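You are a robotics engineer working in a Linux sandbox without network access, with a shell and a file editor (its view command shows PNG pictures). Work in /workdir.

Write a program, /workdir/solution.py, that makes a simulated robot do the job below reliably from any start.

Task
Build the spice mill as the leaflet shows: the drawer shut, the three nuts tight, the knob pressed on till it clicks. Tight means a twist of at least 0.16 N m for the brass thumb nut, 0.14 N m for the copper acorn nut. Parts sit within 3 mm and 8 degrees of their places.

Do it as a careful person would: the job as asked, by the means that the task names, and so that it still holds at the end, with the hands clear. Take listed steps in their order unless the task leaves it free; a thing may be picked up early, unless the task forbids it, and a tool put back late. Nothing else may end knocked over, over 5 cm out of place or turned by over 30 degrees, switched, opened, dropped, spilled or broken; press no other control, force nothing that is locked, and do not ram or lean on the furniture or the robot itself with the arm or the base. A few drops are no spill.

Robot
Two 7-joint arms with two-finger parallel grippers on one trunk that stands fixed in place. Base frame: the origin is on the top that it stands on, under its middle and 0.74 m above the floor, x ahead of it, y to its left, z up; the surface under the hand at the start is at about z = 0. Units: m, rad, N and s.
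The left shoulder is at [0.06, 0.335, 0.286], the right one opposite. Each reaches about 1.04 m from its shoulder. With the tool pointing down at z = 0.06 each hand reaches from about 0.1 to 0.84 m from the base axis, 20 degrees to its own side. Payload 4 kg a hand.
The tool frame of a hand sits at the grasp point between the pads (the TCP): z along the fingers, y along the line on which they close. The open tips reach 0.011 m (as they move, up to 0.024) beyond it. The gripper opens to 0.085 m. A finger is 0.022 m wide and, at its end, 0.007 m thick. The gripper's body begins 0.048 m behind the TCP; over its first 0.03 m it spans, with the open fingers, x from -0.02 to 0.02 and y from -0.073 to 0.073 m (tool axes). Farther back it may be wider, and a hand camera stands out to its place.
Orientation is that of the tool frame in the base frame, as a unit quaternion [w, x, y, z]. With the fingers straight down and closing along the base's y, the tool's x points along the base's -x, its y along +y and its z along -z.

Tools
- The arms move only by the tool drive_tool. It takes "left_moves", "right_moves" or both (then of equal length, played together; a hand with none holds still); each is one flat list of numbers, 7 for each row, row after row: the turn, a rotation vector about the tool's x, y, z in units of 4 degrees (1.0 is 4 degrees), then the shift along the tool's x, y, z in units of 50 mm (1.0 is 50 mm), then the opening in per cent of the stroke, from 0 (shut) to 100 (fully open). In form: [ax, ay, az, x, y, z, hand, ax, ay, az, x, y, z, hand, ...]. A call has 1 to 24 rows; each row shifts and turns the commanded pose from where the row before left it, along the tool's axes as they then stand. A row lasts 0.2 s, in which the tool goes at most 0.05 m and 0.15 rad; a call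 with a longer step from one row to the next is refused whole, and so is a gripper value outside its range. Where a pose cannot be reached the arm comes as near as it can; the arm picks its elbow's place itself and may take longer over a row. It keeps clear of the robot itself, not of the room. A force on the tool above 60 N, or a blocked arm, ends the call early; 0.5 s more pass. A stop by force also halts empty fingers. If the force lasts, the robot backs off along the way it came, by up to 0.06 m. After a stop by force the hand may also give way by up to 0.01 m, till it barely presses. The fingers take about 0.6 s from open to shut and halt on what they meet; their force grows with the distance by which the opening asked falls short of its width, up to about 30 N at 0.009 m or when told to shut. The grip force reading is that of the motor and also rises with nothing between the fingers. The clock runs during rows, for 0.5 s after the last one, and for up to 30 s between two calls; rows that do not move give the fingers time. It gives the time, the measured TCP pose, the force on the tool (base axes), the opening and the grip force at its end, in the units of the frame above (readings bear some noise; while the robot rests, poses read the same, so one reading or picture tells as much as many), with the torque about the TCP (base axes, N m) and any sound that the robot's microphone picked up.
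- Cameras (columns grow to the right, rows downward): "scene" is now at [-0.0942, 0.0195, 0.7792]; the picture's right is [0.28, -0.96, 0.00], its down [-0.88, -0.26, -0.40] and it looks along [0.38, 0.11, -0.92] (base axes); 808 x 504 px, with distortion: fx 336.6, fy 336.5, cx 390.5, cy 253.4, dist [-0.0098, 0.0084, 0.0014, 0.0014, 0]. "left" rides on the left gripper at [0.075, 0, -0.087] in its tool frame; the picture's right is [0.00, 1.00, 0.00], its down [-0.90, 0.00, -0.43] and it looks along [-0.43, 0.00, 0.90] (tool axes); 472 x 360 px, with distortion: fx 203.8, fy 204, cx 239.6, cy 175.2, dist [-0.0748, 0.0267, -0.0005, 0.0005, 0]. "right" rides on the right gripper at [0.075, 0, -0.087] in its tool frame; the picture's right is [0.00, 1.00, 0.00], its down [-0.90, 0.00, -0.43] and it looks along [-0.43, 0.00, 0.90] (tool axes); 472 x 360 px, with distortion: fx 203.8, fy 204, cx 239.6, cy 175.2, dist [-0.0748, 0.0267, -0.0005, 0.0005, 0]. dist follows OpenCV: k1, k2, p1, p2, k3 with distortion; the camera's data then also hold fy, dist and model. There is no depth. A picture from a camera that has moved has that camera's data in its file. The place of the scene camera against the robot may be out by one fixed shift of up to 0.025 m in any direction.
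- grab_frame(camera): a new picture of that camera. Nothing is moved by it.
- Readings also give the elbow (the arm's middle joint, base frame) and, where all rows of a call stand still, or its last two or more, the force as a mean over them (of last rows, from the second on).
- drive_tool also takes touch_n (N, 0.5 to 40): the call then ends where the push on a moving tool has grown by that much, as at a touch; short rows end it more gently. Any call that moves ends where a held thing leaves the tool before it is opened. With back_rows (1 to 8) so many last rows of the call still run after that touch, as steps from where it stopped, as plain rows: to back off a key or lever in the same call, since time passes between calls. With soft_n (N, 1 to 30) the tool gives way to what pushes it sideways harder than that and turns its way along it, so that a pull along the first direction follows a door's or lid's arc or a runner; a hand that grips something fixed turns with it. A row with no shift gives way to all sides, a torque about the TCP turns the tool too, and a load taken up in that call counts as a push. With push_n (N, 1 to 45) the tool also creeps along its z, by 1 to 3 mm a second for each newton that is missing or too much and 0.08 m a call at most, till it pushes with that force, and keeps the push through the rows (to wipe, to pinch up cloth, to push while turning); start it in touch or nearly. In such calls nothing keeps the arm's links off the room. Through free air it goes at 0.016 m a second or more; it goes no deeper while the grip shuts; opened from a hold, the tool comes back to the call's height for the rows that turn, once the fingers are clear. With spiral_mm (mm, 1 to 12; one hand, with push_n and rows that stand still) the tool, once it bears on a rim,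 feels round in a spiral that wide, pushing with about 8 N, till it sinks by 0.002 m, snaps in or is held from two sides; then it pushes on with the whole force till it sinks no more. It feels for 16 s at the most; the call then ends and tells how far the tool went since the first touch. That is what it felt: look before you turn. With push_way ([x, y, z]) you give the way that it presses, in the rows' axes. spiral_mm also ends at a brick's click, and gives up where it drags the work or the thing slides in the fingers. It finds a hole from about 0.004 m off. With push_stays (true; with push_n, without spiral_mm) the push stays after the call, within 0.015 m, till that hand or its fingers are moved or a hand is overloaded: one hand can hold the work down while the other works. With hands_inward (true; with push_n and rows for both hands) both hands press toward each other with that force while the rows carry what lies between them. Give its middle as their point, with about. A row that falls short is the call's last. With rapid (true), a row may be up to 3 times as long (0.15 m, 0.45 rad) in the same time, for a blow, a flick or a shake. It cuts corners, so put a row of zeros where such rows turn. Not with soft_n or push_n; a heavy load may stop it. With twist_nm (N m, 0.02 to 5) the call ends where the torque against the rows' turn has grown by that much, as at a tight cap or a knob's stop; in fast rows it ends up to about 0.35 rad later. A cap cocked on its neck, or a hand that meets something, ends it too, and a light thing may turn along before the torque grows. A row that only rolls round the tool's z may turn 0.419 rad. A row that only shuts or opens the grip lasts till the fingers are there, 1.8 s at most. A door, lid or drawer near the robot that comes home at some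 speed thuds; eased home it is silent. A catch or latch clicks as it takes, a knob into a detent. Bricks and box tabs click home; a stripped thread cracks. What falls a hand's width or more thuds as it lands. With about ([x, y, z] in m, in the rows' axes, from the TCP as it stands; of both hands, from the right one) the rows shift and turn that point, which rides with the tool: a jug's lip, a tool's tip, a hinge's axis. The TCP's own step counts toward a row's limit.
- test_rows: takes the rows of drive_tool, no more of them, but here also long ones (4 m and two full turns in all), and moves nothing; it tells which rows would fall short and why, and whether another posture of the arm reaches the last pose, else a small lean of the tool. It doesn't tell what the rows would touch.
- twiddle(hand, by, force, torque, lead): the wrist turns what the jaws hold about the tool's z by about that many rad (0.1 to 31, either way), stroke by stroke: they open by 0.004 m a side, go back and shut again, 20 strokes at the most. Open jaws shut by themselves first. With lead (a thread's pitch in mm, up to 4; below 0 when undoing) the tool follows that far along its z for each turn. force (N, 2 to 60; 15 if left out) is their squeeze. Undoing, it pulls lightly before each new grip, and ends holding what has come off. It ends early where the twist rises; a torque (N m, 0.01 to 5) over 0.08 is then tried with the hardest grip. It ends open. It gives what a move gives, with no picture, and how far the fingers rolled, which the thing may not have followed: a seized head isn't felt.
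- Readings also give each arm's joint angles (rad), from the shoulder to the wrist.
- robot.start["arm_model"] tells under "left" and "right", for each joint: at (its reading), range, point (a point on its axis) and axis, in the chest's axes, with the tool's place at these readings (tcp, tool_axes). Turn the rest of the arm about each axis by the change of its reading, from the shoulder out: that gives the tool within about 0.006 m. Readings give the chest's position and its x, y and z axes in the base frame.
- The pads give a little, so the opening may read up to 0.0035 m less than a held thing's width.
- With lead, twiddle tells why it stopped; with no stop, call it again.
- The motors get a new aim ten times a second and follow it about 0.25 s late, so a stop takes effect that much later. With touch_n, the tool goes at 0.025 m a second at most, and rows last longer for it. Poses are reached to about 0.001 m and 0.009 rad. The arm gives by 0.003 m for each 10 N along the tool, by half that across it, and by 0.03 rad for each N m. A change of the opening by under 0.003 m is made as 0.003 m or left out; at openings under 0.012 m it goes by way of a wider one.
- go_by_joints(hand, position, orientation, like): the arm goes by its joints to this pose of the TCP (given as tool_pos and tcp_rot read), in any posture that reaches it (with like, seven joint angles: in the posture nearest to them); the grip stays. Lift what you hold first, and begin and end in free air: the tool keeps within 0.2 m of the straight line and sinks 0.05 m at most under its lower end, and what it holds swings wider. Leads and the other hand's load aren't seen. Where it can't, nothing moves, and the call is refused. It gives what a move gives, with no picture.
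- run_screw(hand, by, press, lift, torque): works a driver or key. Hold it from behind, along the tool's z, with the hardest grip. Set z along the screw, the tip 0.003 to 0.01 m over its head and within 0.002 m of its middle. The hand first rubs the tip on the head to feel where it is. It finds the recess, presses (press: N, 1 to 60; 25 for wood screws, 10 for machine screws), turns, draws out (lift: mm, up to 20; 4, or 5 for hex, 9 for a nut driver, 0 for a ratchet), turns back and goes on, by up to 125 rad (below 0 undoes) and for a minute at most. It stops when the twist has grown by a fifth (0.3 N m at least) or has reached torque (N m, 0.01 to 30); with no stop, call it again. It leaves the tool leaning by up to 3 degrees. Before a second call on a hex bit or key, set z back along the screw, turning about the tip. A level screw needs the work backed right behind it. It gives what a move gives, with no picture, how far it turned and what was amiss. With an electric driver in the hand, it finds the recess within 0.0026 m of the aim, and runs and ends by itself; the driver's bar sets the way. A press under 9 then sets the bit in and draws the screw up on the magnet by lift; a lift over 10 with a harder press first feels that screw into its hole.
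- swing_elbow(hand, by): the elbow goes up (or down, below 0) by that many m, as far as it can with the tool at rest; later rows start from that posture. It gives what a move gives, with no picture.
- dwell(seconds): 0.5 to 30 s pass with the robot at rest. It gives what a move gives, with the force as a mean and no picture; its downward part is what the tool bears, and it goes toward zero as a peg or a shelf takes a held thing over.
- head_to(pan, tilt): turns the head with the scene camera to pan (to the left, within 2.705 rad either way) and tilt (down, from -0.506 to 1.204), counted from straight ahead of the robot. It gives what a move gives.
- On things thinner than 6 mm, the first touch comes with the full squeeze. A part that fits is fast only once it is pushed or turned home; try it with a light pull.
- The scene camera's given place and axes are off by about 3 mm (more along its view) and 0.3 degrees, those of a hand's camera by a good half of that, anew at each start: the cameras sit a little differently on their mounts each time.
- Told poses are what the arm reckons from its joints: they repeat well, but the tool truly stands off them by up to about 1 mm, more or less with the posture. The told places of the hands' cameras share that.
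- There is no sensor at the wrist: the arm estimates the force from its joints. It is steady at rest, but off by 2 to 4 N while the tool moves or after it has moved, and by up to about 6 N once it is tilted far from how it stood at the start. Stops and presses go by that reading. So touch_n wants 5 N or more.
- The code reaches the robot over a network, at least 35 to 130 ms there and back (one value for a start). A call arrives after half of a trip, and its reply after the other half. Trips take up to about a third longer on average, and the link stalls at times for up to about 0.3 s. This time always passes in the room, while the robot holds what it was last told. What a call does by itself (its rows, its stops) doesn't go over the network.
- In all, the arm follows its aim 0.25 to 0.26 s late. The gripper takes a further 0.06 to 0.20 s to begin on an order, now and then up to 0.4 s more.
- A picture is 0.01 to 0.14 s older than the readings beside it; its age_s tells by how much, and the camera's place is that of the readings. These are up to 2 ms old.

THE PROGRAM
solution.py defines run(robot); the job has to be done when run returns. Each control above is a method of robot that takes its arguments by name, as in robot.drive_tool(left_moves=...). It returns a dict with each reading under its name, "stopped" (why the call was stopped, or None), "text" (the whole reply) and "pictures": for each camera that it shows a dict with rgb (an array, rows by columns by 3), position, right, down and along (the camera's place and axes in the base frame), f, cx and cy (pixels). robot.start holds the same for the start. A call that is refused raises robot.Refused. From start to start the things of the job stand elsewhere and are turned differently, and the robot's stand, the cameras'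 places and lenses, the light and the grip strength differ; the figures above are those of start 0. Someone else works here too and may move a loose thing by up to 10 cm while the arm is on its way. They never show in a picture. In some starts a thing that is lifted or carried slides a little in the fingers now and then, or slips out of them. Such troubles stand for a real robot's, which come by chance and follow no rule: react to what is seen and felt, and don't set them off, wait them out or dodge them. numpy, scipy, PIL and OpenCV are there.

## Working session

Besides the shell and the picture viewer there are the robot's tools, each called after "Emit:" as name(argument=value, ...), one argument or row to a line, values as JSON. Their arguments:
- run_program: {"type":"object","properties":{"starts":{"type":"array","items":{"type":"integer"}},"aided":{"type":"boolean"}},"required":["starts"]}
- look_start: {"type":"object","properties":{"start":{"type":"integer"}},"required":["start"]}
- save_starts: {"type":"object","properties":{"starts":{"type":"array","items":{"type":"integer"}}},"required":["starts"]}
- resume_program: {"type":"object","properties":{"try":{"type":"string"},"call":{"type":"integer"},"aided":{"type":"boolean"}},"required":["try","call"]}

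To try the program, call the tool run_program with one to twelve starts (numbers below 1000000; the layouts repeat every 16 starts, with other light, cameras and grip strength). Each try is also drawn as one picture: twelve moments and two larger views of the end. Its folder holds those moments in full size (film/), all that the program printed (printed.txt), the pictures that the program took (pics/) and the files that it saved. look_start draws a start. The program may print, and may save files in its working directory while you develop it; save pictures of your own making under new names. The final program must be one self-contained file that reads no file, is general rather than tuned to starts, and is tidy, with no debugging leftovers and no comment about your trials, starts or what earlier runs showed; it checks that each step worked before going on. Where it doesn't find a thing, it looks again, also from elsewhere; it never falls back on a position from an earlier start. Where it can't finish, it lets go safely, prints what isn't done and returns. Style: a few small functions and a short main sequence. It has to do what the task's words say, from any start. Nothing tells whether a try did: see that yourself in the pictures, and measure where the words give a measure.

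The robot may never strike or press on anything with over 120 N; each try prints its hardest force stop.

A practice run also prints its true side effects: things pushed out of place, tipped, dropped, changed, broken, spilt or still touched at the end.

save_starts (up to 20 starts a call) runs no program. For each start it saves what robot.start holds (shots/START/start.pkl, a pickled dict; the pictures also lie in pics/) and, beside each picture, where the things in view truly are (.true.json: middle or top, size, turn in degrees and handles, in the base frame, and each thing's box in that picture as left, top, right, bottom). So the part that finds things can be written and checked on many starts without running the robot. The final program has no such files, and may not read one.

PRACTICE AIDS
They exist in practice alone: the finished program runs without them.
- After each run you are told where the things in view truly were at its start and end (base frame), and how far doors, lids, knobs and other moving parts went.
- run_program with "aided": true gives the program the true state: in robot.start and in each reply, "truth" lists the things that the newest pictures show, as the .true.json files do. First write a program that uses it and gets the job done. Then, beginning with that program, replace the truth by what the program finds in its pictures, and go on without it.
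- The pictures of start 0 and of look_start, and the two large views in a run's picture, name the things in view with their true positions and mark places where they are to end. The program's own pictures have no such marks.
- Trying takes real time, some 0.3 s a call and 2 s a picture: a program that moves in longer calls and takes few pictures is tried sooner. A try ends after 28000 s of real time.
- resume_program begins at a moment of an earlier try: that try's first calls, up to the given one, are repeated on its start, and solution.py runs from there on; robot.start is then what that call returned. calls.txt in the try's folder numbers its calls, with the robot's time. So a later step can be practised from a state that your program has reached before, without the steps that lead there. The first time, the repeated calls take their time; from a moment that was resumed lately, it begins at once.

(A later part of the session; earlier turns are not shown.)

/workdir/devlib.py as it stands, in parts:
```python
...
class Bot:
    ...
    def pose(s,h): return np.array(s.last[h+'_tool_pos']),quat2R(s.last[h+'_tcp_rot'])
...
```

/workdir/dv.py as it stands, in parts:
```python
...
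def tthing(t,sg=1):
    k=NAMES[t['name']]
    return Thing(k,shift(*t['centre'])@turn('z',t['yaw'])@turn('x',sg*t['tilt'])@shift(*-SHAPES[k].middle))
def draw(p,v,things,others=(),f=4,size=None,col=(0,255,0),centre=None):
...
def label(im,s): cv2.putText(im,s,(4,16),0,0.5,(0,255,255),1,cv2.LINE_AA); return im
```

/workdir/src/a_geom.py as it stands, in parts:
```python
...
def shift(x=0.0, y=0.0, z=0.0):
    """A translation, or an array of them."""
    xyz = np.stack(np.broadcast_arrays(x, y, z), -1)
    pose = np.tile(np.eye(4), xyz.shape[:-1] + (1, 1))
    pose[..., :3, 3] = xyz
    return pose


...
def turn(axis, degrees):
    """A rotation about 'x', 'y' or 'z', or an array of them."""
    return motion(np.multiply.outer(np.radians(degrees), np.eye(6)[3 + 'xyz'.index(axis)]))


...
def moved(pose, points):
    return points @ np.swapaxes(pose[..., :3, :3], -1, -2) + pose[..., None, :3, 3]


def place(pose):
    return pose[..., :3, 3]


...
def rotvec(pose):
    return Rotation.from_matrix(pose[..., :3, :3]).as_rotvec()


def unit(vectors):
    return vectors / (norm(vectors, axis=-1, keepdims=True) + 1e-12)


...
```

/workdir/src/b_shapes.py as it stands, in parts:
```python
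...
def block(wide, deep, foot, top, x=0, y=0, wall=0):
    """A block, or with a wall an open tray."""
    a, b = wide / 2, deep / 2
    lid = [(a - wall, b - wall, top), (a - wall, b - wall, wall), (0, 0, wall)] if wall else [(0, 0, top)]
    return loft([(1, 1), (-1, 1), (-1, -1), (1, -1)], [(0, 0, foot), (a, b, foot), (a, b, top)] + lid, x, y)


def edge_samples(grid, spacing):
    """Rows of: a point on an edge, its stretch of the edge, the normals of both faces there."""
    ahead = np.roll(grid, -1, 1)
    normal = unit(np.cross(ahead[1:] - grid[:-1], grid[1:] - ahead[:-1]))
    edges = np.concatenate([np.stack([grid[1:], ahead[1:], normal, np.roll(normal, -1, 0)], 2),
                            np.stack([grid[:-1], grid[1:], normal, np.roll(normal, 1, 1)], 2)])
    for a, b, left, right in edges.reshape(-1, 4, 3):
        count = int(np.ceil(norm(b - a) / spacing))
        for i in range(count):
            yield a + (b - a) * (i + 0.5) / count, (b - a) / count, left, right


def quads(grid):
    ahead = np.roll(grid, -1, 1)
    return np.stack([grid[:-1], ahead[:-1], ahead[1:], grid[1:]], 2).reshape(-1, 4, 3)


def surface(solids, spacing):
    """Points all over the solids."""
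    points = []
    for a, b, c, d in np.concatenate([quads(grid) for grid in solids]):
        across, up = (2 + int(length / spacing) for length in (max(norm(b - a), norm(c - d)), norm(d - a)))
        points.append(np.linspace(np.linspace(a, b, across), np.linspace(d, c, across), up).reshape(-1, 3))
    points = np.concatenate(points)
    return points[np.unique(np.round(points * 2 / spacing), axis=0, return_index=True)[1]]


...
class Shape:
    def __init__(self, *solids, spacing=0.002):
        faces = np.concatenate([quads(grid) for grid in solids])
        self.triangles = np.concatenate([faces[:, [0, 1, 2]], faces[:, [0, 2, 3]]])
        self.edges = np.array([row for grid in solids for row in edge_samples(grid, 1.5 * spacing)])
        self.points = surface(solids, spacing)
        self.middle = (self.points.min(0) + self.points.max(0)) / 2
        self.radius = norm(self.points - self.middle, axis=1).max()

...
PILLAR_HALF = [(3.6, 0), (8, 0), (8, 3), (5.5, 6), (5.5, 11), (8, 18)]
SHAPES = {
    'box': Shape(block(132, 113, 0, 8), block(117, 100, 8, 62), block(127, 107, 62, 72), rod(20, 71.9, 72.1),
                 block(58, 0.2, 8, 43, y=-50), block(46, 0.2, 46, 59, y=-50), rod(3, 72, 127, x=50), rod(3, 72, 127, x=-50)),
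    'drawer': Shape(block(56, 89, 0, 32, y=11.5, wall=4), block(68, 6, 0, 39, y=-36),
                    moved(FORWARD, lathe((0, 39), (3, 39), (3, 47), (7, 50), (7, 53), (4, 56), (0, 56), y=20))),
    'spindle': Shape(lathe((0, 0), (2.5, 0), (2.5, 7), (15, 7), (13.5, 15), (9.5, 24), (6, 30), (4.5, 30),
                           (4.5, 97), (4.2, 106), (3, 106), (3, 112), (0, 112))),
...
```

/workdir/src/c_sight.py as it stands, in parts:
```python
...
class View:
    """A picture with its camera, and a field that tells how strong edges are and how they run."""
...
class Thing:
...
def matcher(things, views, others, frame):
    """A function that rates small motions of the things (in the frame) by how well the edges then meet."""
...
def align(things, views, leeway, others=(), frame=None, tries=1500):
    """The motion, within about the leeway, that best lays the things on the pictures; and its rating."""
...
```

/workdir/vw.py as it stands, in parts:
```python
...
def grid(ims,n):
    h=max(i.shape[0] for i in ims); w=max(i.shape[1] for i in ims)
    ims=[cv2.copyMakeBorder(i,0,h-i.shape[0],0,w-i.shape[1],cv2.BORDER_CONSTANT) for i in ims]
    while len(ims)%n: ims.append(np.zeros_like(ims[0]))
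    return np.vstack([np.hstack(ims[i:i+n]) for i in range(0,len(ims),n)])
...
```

View /workdir/v/a.png

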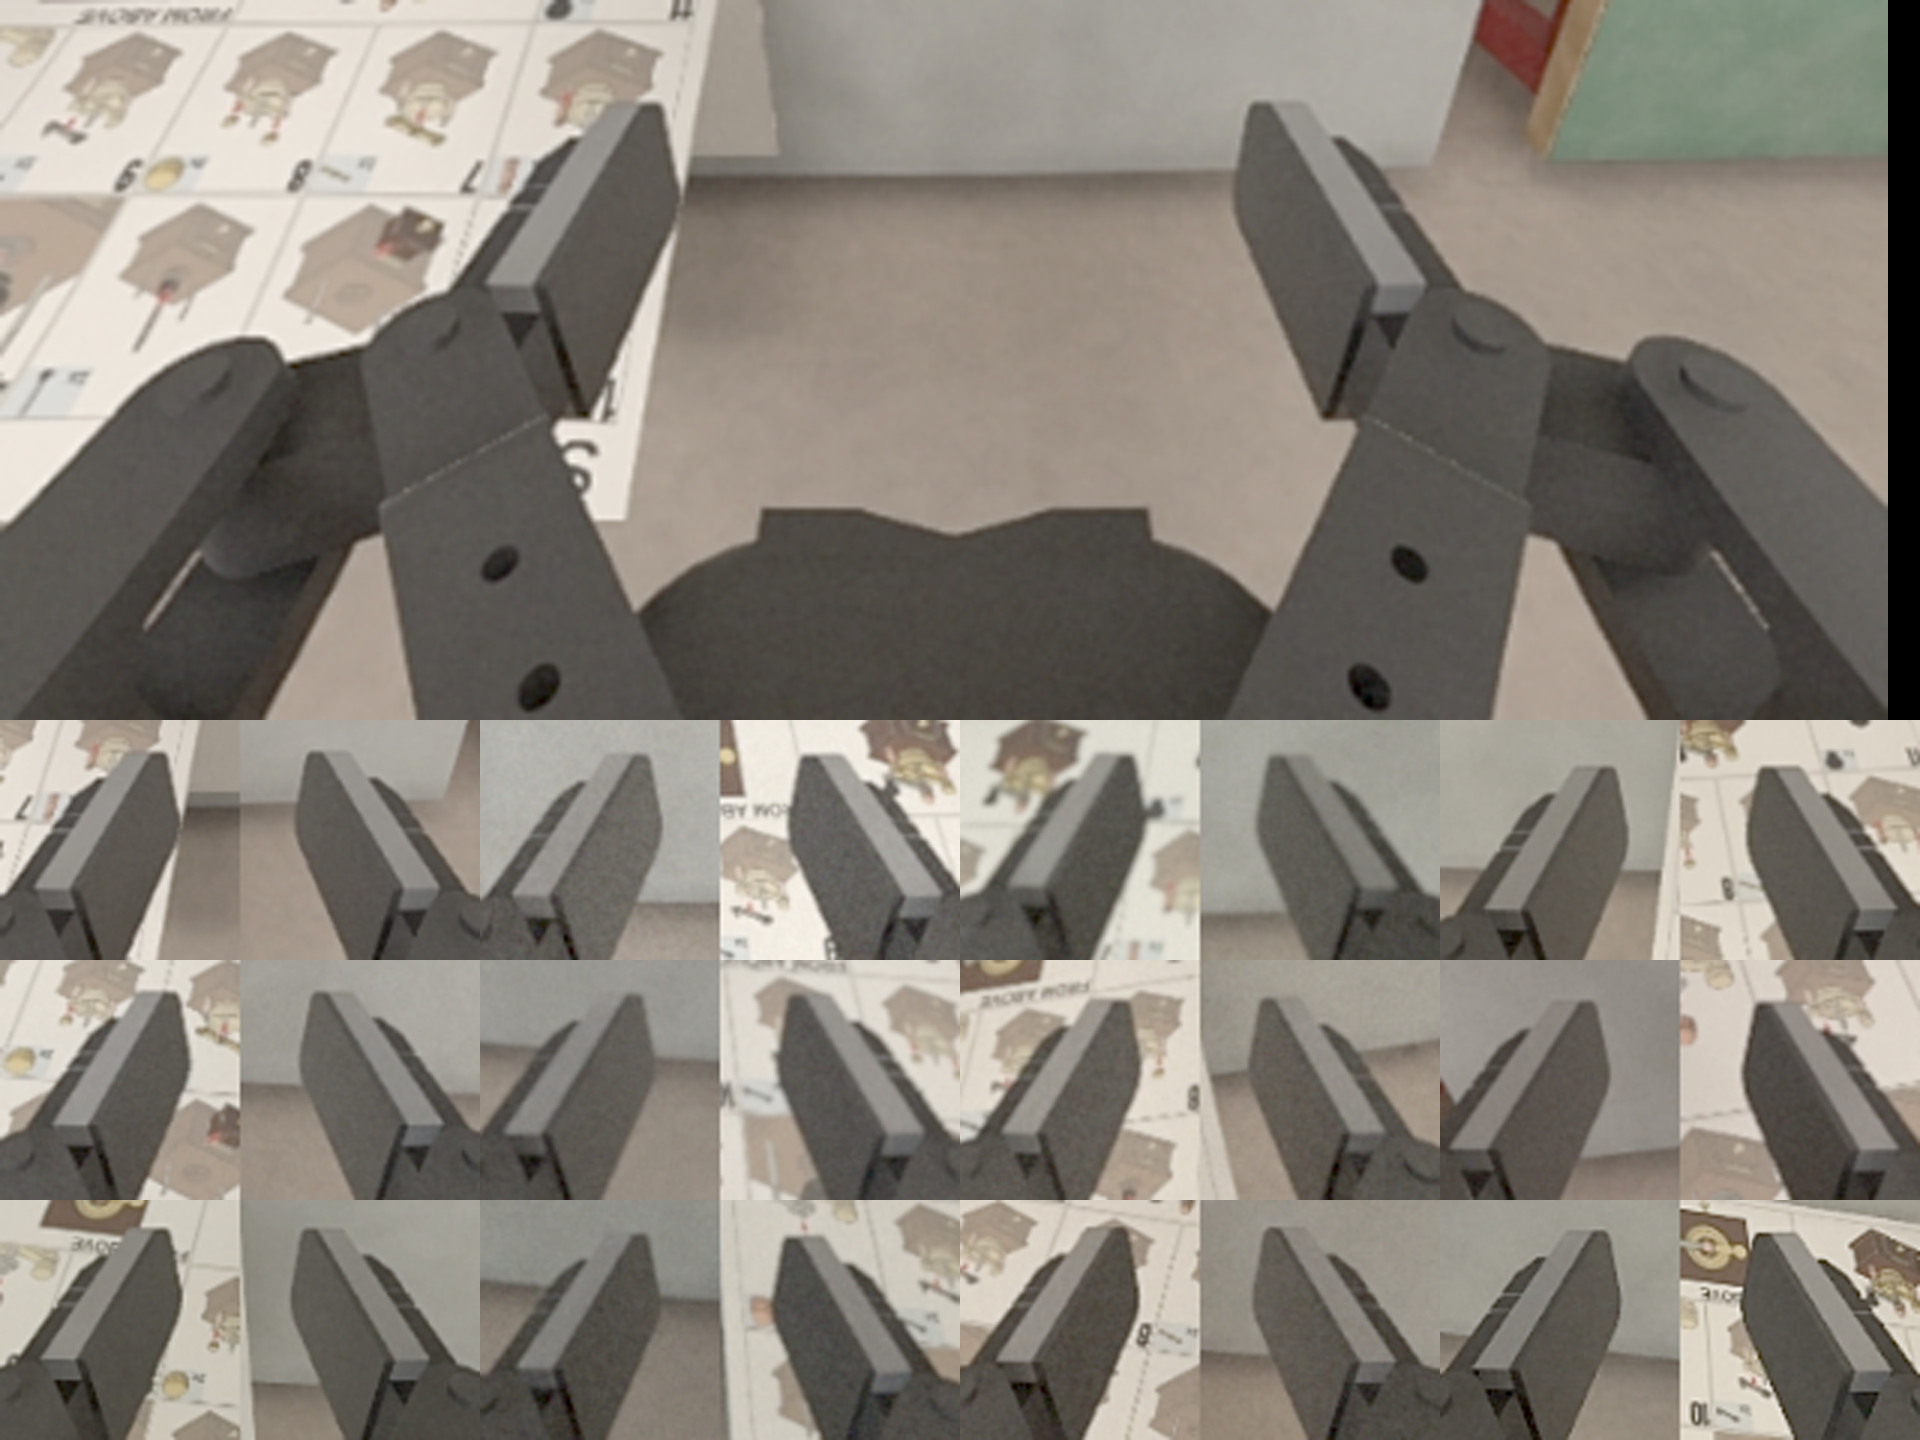

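```bash
cd /workdir && cat > t2.py <<'EOF'
from dv import *
D=[]
for s in range(32):
    d=pickle.load(open(f'shots/{s}/start.pkl','rb'))
    for h in('left','right'):
        p=d['pictures'][h]; v=View(p); q=d[h+'_tcp_rot']; T=shift(*d[h+'_tool_pos']); T[:3,:3]=Rotation.from_quat(q[1:]+q[:1]).as_matrix()
        v.pose=inv(T)@v.pose; D.append((s,h,p,v))
def mk(q):
    w,y0,y1,y2,z0,z1=q
    return Shape(*[block(w,b-a,z0,z1,y=sg*(a+b)/2) for sg in(1,-1) for a,b in((y0,y1),(y1,y2))])
q=np.array([22,42.6,43.9,50,-26.5,11.])
for it in range(3):
    SHAPES['pads']=mk(q); TH=[]; S=[]
    for s,h,p,v in D:
        th=Thing('pads',SAME)
        for lee in([.003]*3+[0]*3,[.001]*3+[0]*3):
            M,sc=align([th],[v],np.array(lee)); th.pose=M@th.pose
        TH.append(th); S.append(sc)
    C=np.array([place(inv(th.pose)@d[3].pose) for th,d in zip(TH,D)])*1000
    print(q,np.mean(S),np.min(S),C[0::2].mean(0),C[1::2].mean(0),C[0::2].std(0),C[1::2].std(0))
    def f(q):
        SHAPES['pads']=mk(q); return np.mean([matcher([th],[d[3]],(),SAME)(np.zeros((1,6)))[0] for th,d in zip(TH,D)])
    for i in range(6):
        ds=np.arange(-0.6,0.61,0.15); sc=[f(q+np.eye(6)[i]*d) for d in ds]; q[i]+=ds[np.argmax(sc)]
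SHAPES['pads']=mk(q)
o=np.argsort(S)
cv2.imwrite('v/a.png',grid([label(draw(D[i][2],D[i][3],[TH[i]],f=3.6,size=950)[300:680],str(D[i][:2])+' %.2f'%S[i]) for i in list(o[:3])+[o[-1]]],2))
EOF
python t2.py
```

```text
[ 22.   42.6  43.9  50.  -26.5  11. ] 0.34234842598514725 0.29328426801024815 [ 74.4936   0.0795 -87.4521] [ 74.8035   0.2767 -87.1653] [1.1213 0.948  1.8526] [1.3075 1.0772 2.1184]
[ 21.4   42.75  44.05  49.4  -26.2   10.7 ] 0.43608627730988836 0.3092245313999286 [ 74.3722   0.0868 -87.3547] [ 74.6736   0.2752 -87.0108] [1.139  0.9473 1.903 ] [1.3122 1.0792 1.8661]
[ 21.4   42.75  44.05  49.4  -26.2   10.7 ] 0.43608627730988836 0.3092245313999286 [ 74.3722   0.0868 -87.3547] [ 74.6736   0.2752 -87.0108] [1.139  0.9473 1.903 ] [1.3122 1.0792 1.8661]
```

View /workdir/v/a.png

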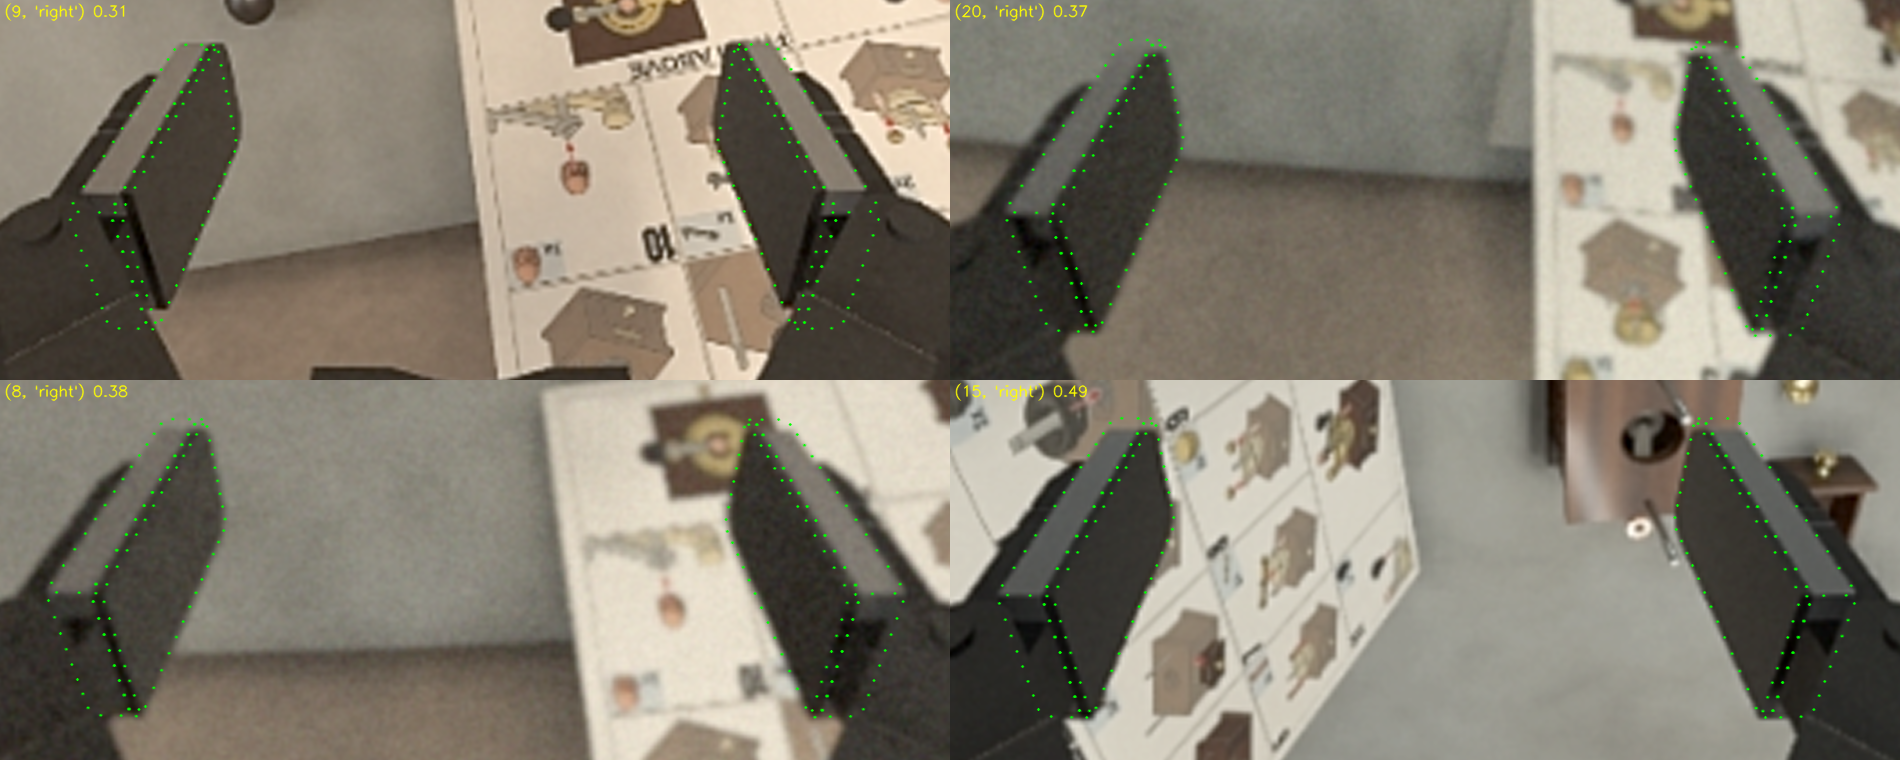

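```bash
cd /workdir && python - <<'EOF'
s=open('src/b_shapes.py').read()
s=s.replace('''def edge_samples(grid, spacing):
    """Rows of: a point on an edge, its stretch of the edge, the normals of both faces there."""
    ahead = np.roll(grid, -1, 1)
    normal = unit(np.cross(ahead[1:] - grid[:-1], grid[1:] - ahead[:-1]))
    edges = np.concatenate([np.stack([grid[1:], ahead[1:], normal, np.roll(normal, -1, 0)], 2),
                            np.stack([grid[:-1], grid[1:], normal, np.roll(normal, 1, 1)], 2)])
    for a, b, left, right in edges.reshape(-1, 4, 3):
''','''def solid_edges(grid):
    """Each edge as its two ends and the normals of the two faces that meet there."""
    ahead = np.roll(grid, -1, 1)
    normal = unit(np.cross(ahead[1:] - grid[:-1], grid[1:] - ahead[:-1]))
    return np.concatenate([np.stack([grid[1:], ahead[1:], normal, np.roll(normal, -1, 0)], 2),
                           np.stack([grid[:-1], grid[1:], normal, np.roll(normal, 1, 1)], 2)]).reshape(-1, 4, 3)


def edge_samples(solids, lines, spacing):
    """The edges cut into short stretches. Drawn lines get opposite normals, and so always show."""
    edges = [edge for grid in solids for edge in solid_edges(grid)]
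    edges += [np.array([a, b, (1, 1, 1), (-1, -1, -1)]) / 1000 for line in lines for a, b in zip(line, line[1:])]
    for a, b, left, right in edges:
''')
s=s.replace("def __init__(self, *solids, spacing=0.002):","def __init__(self, *solids, lines=(), spacing=0.002):")
s=s.replace("np.array([row for grid in solids for row in edge_samples(grid, 1.5 * spacing)])","np.array(list(edge_samples(solids, lines, 1.5 * spacing)))")
open('src/b_shapes.py','w').write(s)
EOF
cat > t3.py <<'EOF'
exec(open('t2.py').read().split('for it in range(3)')[0])
q=np.array([21.4,42.75,44.05,49.4,-26.2,10.7]); SHAPES['pads']=mk(q); TH=[]
for s,h,p,v in D:
    th=Thing('pads',SAME)
    for lee in([.003]*3+[0]*3,[.001]*3+[0]*3):
        M,sc=align([th],[v],np.array(lee)); th.pose=M@th.pose
    TH.append(th)
p=D[0][2]; C=inv(TH[0].pose)@D[0][3].pose
def back(u,w,ax,val):
    n=cv2.undistortPoints(np.array([[[u/4-0.375,w/4+180-0.375]]]),np.array([[p['f'],0,p['cx']],[0,p['fy'],p['cy']],[0,0,1]]),np.array(p['dist']))[0,0]
    r=C[:3,:3]@[n[0],n[1],1]; return (place(C)+r*(val-place(C)[ax])/r[ax])*1000
L=np.array([[(10.7,49.4,-25),(10.7,49.4,6)],[(10.7,44.05,-25),(10.7,44.05,6)],[(10.7,43.5,8),(10.7,49,8)],[(10.7,44.5,-26.2),(10.7,49,-26.2)],
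 [(6,42.75,10.7),(-6,42.75,10.7)],[(-10.7,42.75,5),(-10.7,42.75,-25)],
 [back(1055,508,2,-.048),back(1145,508,2,-.048)],[back(962,535,2,-.048),back(1045,510,2,-.048)],
 [back(1357,435,0,.0195),back(1278,595,0,.0195)],[back(1522,560,0,.0195),back(1496,680,0,.0195)],[back(1850,462,0,.0135),back(1775,390,0,.0135)]],float)
def mk(L): return Shape(block(1,1,-41,-40),lines=[l*[1,sg,1] for l in L for sg in(1,-1)],spacing=0.001)
def tune(L,rng):
    for i in range(len(L)):
      for rep in range(2):
        n=unit(np.cross(L[i,1]-L[i,0],L[i].mean(0)-[75,0,-87]))
        for mode in([[1],[1]],[[1],[-1]]):
            if i in(2,3) and mode[1][0]<0: continue
            ds=np.linspace(-rng,rng,9); sc=[]
            for d in ds:
                SHAPES['pads']=mk([L[i]+np.array(mode)*n*d]); sc.append(np.mean([matcher([th],[d_[3]],(),SAME)(np.zeros((1,6)))[0] for th,d_ in zip(TH,D)]))
            L[i]+=np.array(mode)*n*ds[np.argmax(sc)]
      print(round(max(sc),2),end=' ')
for it in range(3):
    tune(L,(0.5,0.2,0.1)[it]); SHAPES['pads']=mk(L); S=[]
    for th,d in zip(TH,D):
        if it==0: th.pose=SAME; M,sc=align([th],[d[3]],np.array([.004]*3+[0]*3),tries=5000); th.pose=M
        for k in range(2): M,sc=align([th],[d[3]],np.array([.0007]*3+[0.005]*3)); th.pose=M@th.pose
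        S.append(sc)
    NOM=shift(.075,0,-.087)@turn('y',-25.5)@turn('z',90)
    E=np.array([np.r_[place(inv(th.pose)@d[3].pose)*1000,np.degrees(rotvec(inv(NOM)@inv(th.pose)@d[3].pose))] for th,d in zip(TH,D)])
    print('\n',np.mean(S),np.min(S),E[0::2].mean(0),E[1::2].mean(0),E.std(0),abs(E-E.mean(0)).max(0))
print(np.round(L,2).tolist()); print(np.mean([np.degrees(rotvec(inv(NOM)@d[3].pose)) for d in D],0))
o=np.argsort(S)
cv2.imwrite('v/a.png',grid([label(draw(D[i][2],D[i][3],[TH[i]],f=2,size=950)[350:750],str(D[i][:2])+' %.2f'%S[i]) for i in [o[0],o[-1]]],2))
EOF
time python t3.py
```

```text
0.45 0.52 0.16 0.22 0.34 0.51 0.39 0.37 0.43 0.36 0.37 
 0.6299883767658516 0.5578004385283188 [ 74.4217  -0.1728 -87.3346  -0.0147   0.1231   0.0235] [ 74.7195   0.06   -86.9974  -0.0286   0.0849  -0.0137] [1.171  0.9678 2.0062 0.1083 0.0927 0.0958] [2.6911 2.222  6.3885 0.2686 0.1995 0.2603]
0.45 0.52 0.17 0.24 0.35 0.51 0.45 0.41 0.51 0.46 0.42 
 0.6363346255124226 0.5654900477451309 [ 74.4119  -0.1842 -87.3369  -0.0088   0.1325   0.0291] [ 74.7149   0.0437 -86.9913  -0.028    0.0951  -0.0143] [1.1629 0.9681 2.0227 0.1396 0.0969 0.1029] [2.7274 2.1646 6.4729 0.3355 0.2645 0.2929]
0.45 0.52 0.17 0.23 0.35 0.51 0.45 0.42 0.51 0.47 0.42 
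 0.6368626952528555 0.5666902249316236 [ 74.4048  -0.189  -87.334   -0.0091   0.1351   0.0261] [ 74.7125   0.0357 -86.9876  -0.0312   0.1008  -0.0127] [1.1622 0.9684 2.0216 0.1487 0.0956 0.1051] [2.7227 2.1513 6.4672 0.3832 0.2803 0.2922]
[[[10.76, 49.48, -25.0], [10.61, 49.28, 6.0]], [[10.7, 44.05, -25.0], [10.7, 44.05, 6.0]], [[10.58, 43.5, 7.92], [10.58, 49.0, 7.92]], [[10.61, 44.5, -26.29], [10.61, 49.0, -26.29]], [[6.0, 42.66, 10.74], [-6.0, 42.66, 10.74]], [[-10.71, 42.73, 5.0], [-10.76, 42.64, -25.0]], [[9.19, 8.26, -48.0], [9.05, 15.52, -48.0]], [[5.5, 0.77, -47.92], [8.93, 7.47, -48.0]], [[19.52, 29.68, -48.97], [19.5, 20.4, -59.88]], [[19.47, 36.7, -58.0], [19.49, 31.29, -64.41]], [[13.31, 71.26, -47.91], [13.62, 71.64, -41.67]]]
[ 0.0255 -0.0049  0.0089]
real	0m35.354s
user	0m39.848s
sys	0m1.040s
```

View /workdir/v/a.png

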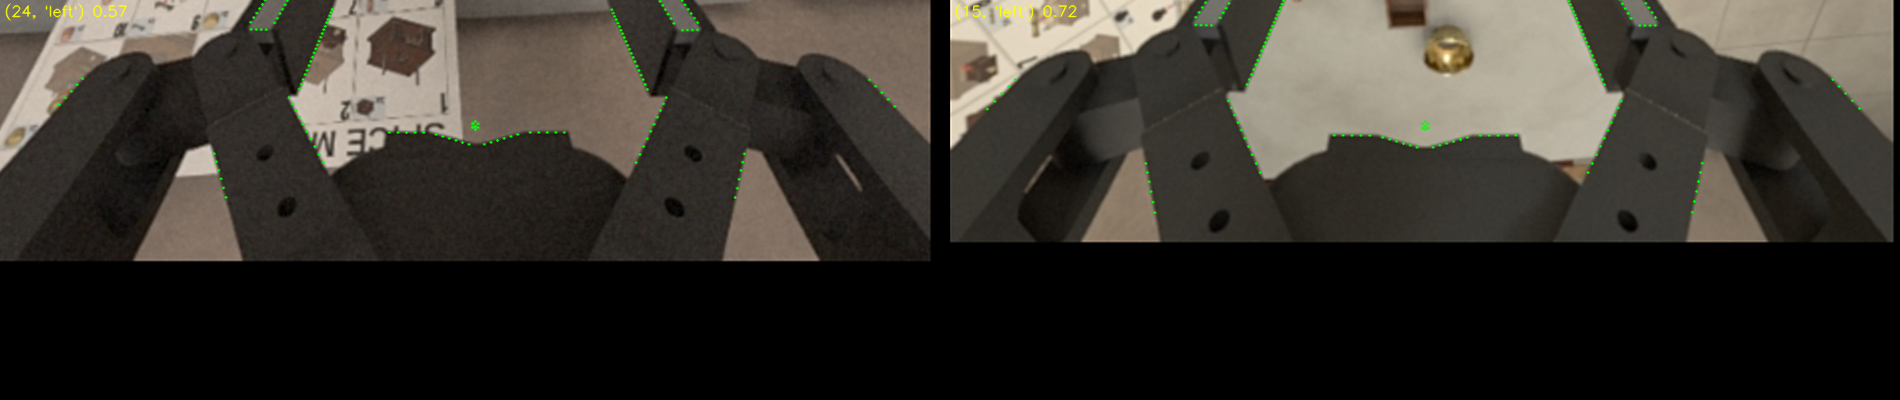

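```bash
cd /workdir && python - <<'EOF'
s=open('src/b_shapes.py').read()
s=s.replace('''SHAPES = {
''','''OPEN_FINGER = np.array([
    [(10.76, 49.48, -25), (10.61, 49.28, 6)], [(10.7, 44.05, -25), (10.7, 44.05, 6)],
    [(6, 42.66, 10.74), (-6, 42.66, 10.74)], [(-10.71, 42.73, 5), (-10.76, 42.64, -25)],
    [(9.19, 8.26, -48), (9.05, 15.52, -48)], [(5.5, 0.77, -47.92), (8.93, 7.47, -48)],
    [(19.52, 29.68, -48.97), (19.5, 20.4, -59.88)], [(19.47, 36.7, -58), (19.49, 31.29, -64.41)],
    [(13.31, 71.26, -47.91), (13.62, 71.64, -41.67)]])
SHAPES = {
    'open hand': Shape(lines=[*OPEN_FINGER, *OPEN_FINGER * (1, -1, 1)], spacing=0.001),
''')
s=s.replace('''        faces = np.concatenate([quads(grid) for grid in solids])
''','''        faces = np.reshape([face for grid in solids for face in quads(grid)], (-1, 4, 3))
''')
s=s.replace("self.points = surface(solids, spacing)","self.points = surface(faces, spacing) if solids else self.edges[:, 0]")
s=s.replace('''def surface(solids, spacing):
    """Points all over the solids."""''','''def surface(faces, spacing):
    """Points all over the faces."""''').replace("for a, b, c, d in np.concatenate([quads(grid) for grid in solids]):","for a, b, c, d in faces:")
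s=s.replace("(2.5, 7), (15, 7), (13.5, 15), (9.5, 24), (6, 30), (4.5, 30),","(2.5, 9), (15, 9), (13.5, 16), (9.5, 24), (6, 30), (4.5, 30),")
open('src/b_shapes.py','w').write(s)
s=open('src/c_sight.py').read()
s=s.rstrip()+'''


def camera_mount(picture):
    """Where a hand's camera sits in the tool's frame, told by how the open fingers show in it."""
    view, hand = View(picture), Thing('open hand', SAME)
    view.pose = shift(0.075, 0, -0.087) @ turn('y', -25.5) @ turn('z', 90)
    for leeway, tries in (((4, 4, 7, 0, 0, 0), 12000), ((1, 1, 1, 5, 5, 5), 1500), ((0.5, 0.5, 0.5, 4, 4, 4), 1500)):
        hand.pose = align([hand], [view], np.array(leeway) / 1000, tries=tries)[0] @ hand.pose
    return inv(hand.pose) @ view.pose


'''
open('src/c_sight.py','w').write(s)
s=open('dv.py').read()
s+='''
def rpose(d,h):
    q=list(d[h+'_tcp_rot']); T=shift(*d[h+'_tool_pos']); T[:3,:3]=Rotation.from_quat(q[1:]+q[:1]).as_matrix(); return T
def shot(s):
    d=pickle.load(open(f'shots/{s}/start.pkl','rb')); P=[d['pictures'][c] for c in('scene','left','right')]; V=[View(P[0])]
    for h,p in zip(('left','right'),P[1:]):
        v=View(p); v.pose=rpose(d,h)@camera_mount(p); V.append(v)
    T={}
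    for c in('scene','left','right'):
        for t in json.load(open(f'shots/{s}/pics/000_{c}.true.json'))['things']: T[t['name'],tuple(t['centre'])]=t
    return d,P,V,list(T.values())
'''
open('dv.py','w').write(s)
EOF
cat > t4.py <<'EOF'
from dv import *
ims=[];E=[]
for s in range(32):
    d,P,V,T=shot(s); TH=[tthing(t) for t in T if t['tilt']<5]; v=V[0]
    C0=v.pose.copy()
    for lee in([.012]*3+[0]*3,[.004]*3+[.006]*3,[.002]*3+[.003]*3):
        M,sc=align([t for t in TH if t.kind!='leaflet'],[v],np.array(lee),tries=4000); v.pose=inv(M)@v.pose
    b=[t for t in TH if t.kind=='box'][0]; E.append(np.r_[(moved(C0@inv(v.pose),b.middle)[0]-b.middle)*1000,sc])
    if s in(1,13):
        for k in('leaflet','board'):
            t=[t for t in TH if t.kind==k]
            for i in(0,2) if k=='leaflet' else (2,): ims.append(draw(P[i],V[i],t,f=2.3 if k=='leaflet' and i==0 else 1.5 if k=='leaflet' else 4,size=600))
print(np.mean(E,0),np.std(E,0),np.abs(E).max(0))
cv2.imwrite('v/a.png',grid(ims,3))
EOF
time python t4.py
```

```text
[ 2.1622  0.8703 -7.8499  0.342 ] [8.5068 9.9954 4.2064 0.0221] [18.5218 20.1079 13.192   0.3794]
real	0m21.594s
user	0m37.775s
sys	0m4.030s
```

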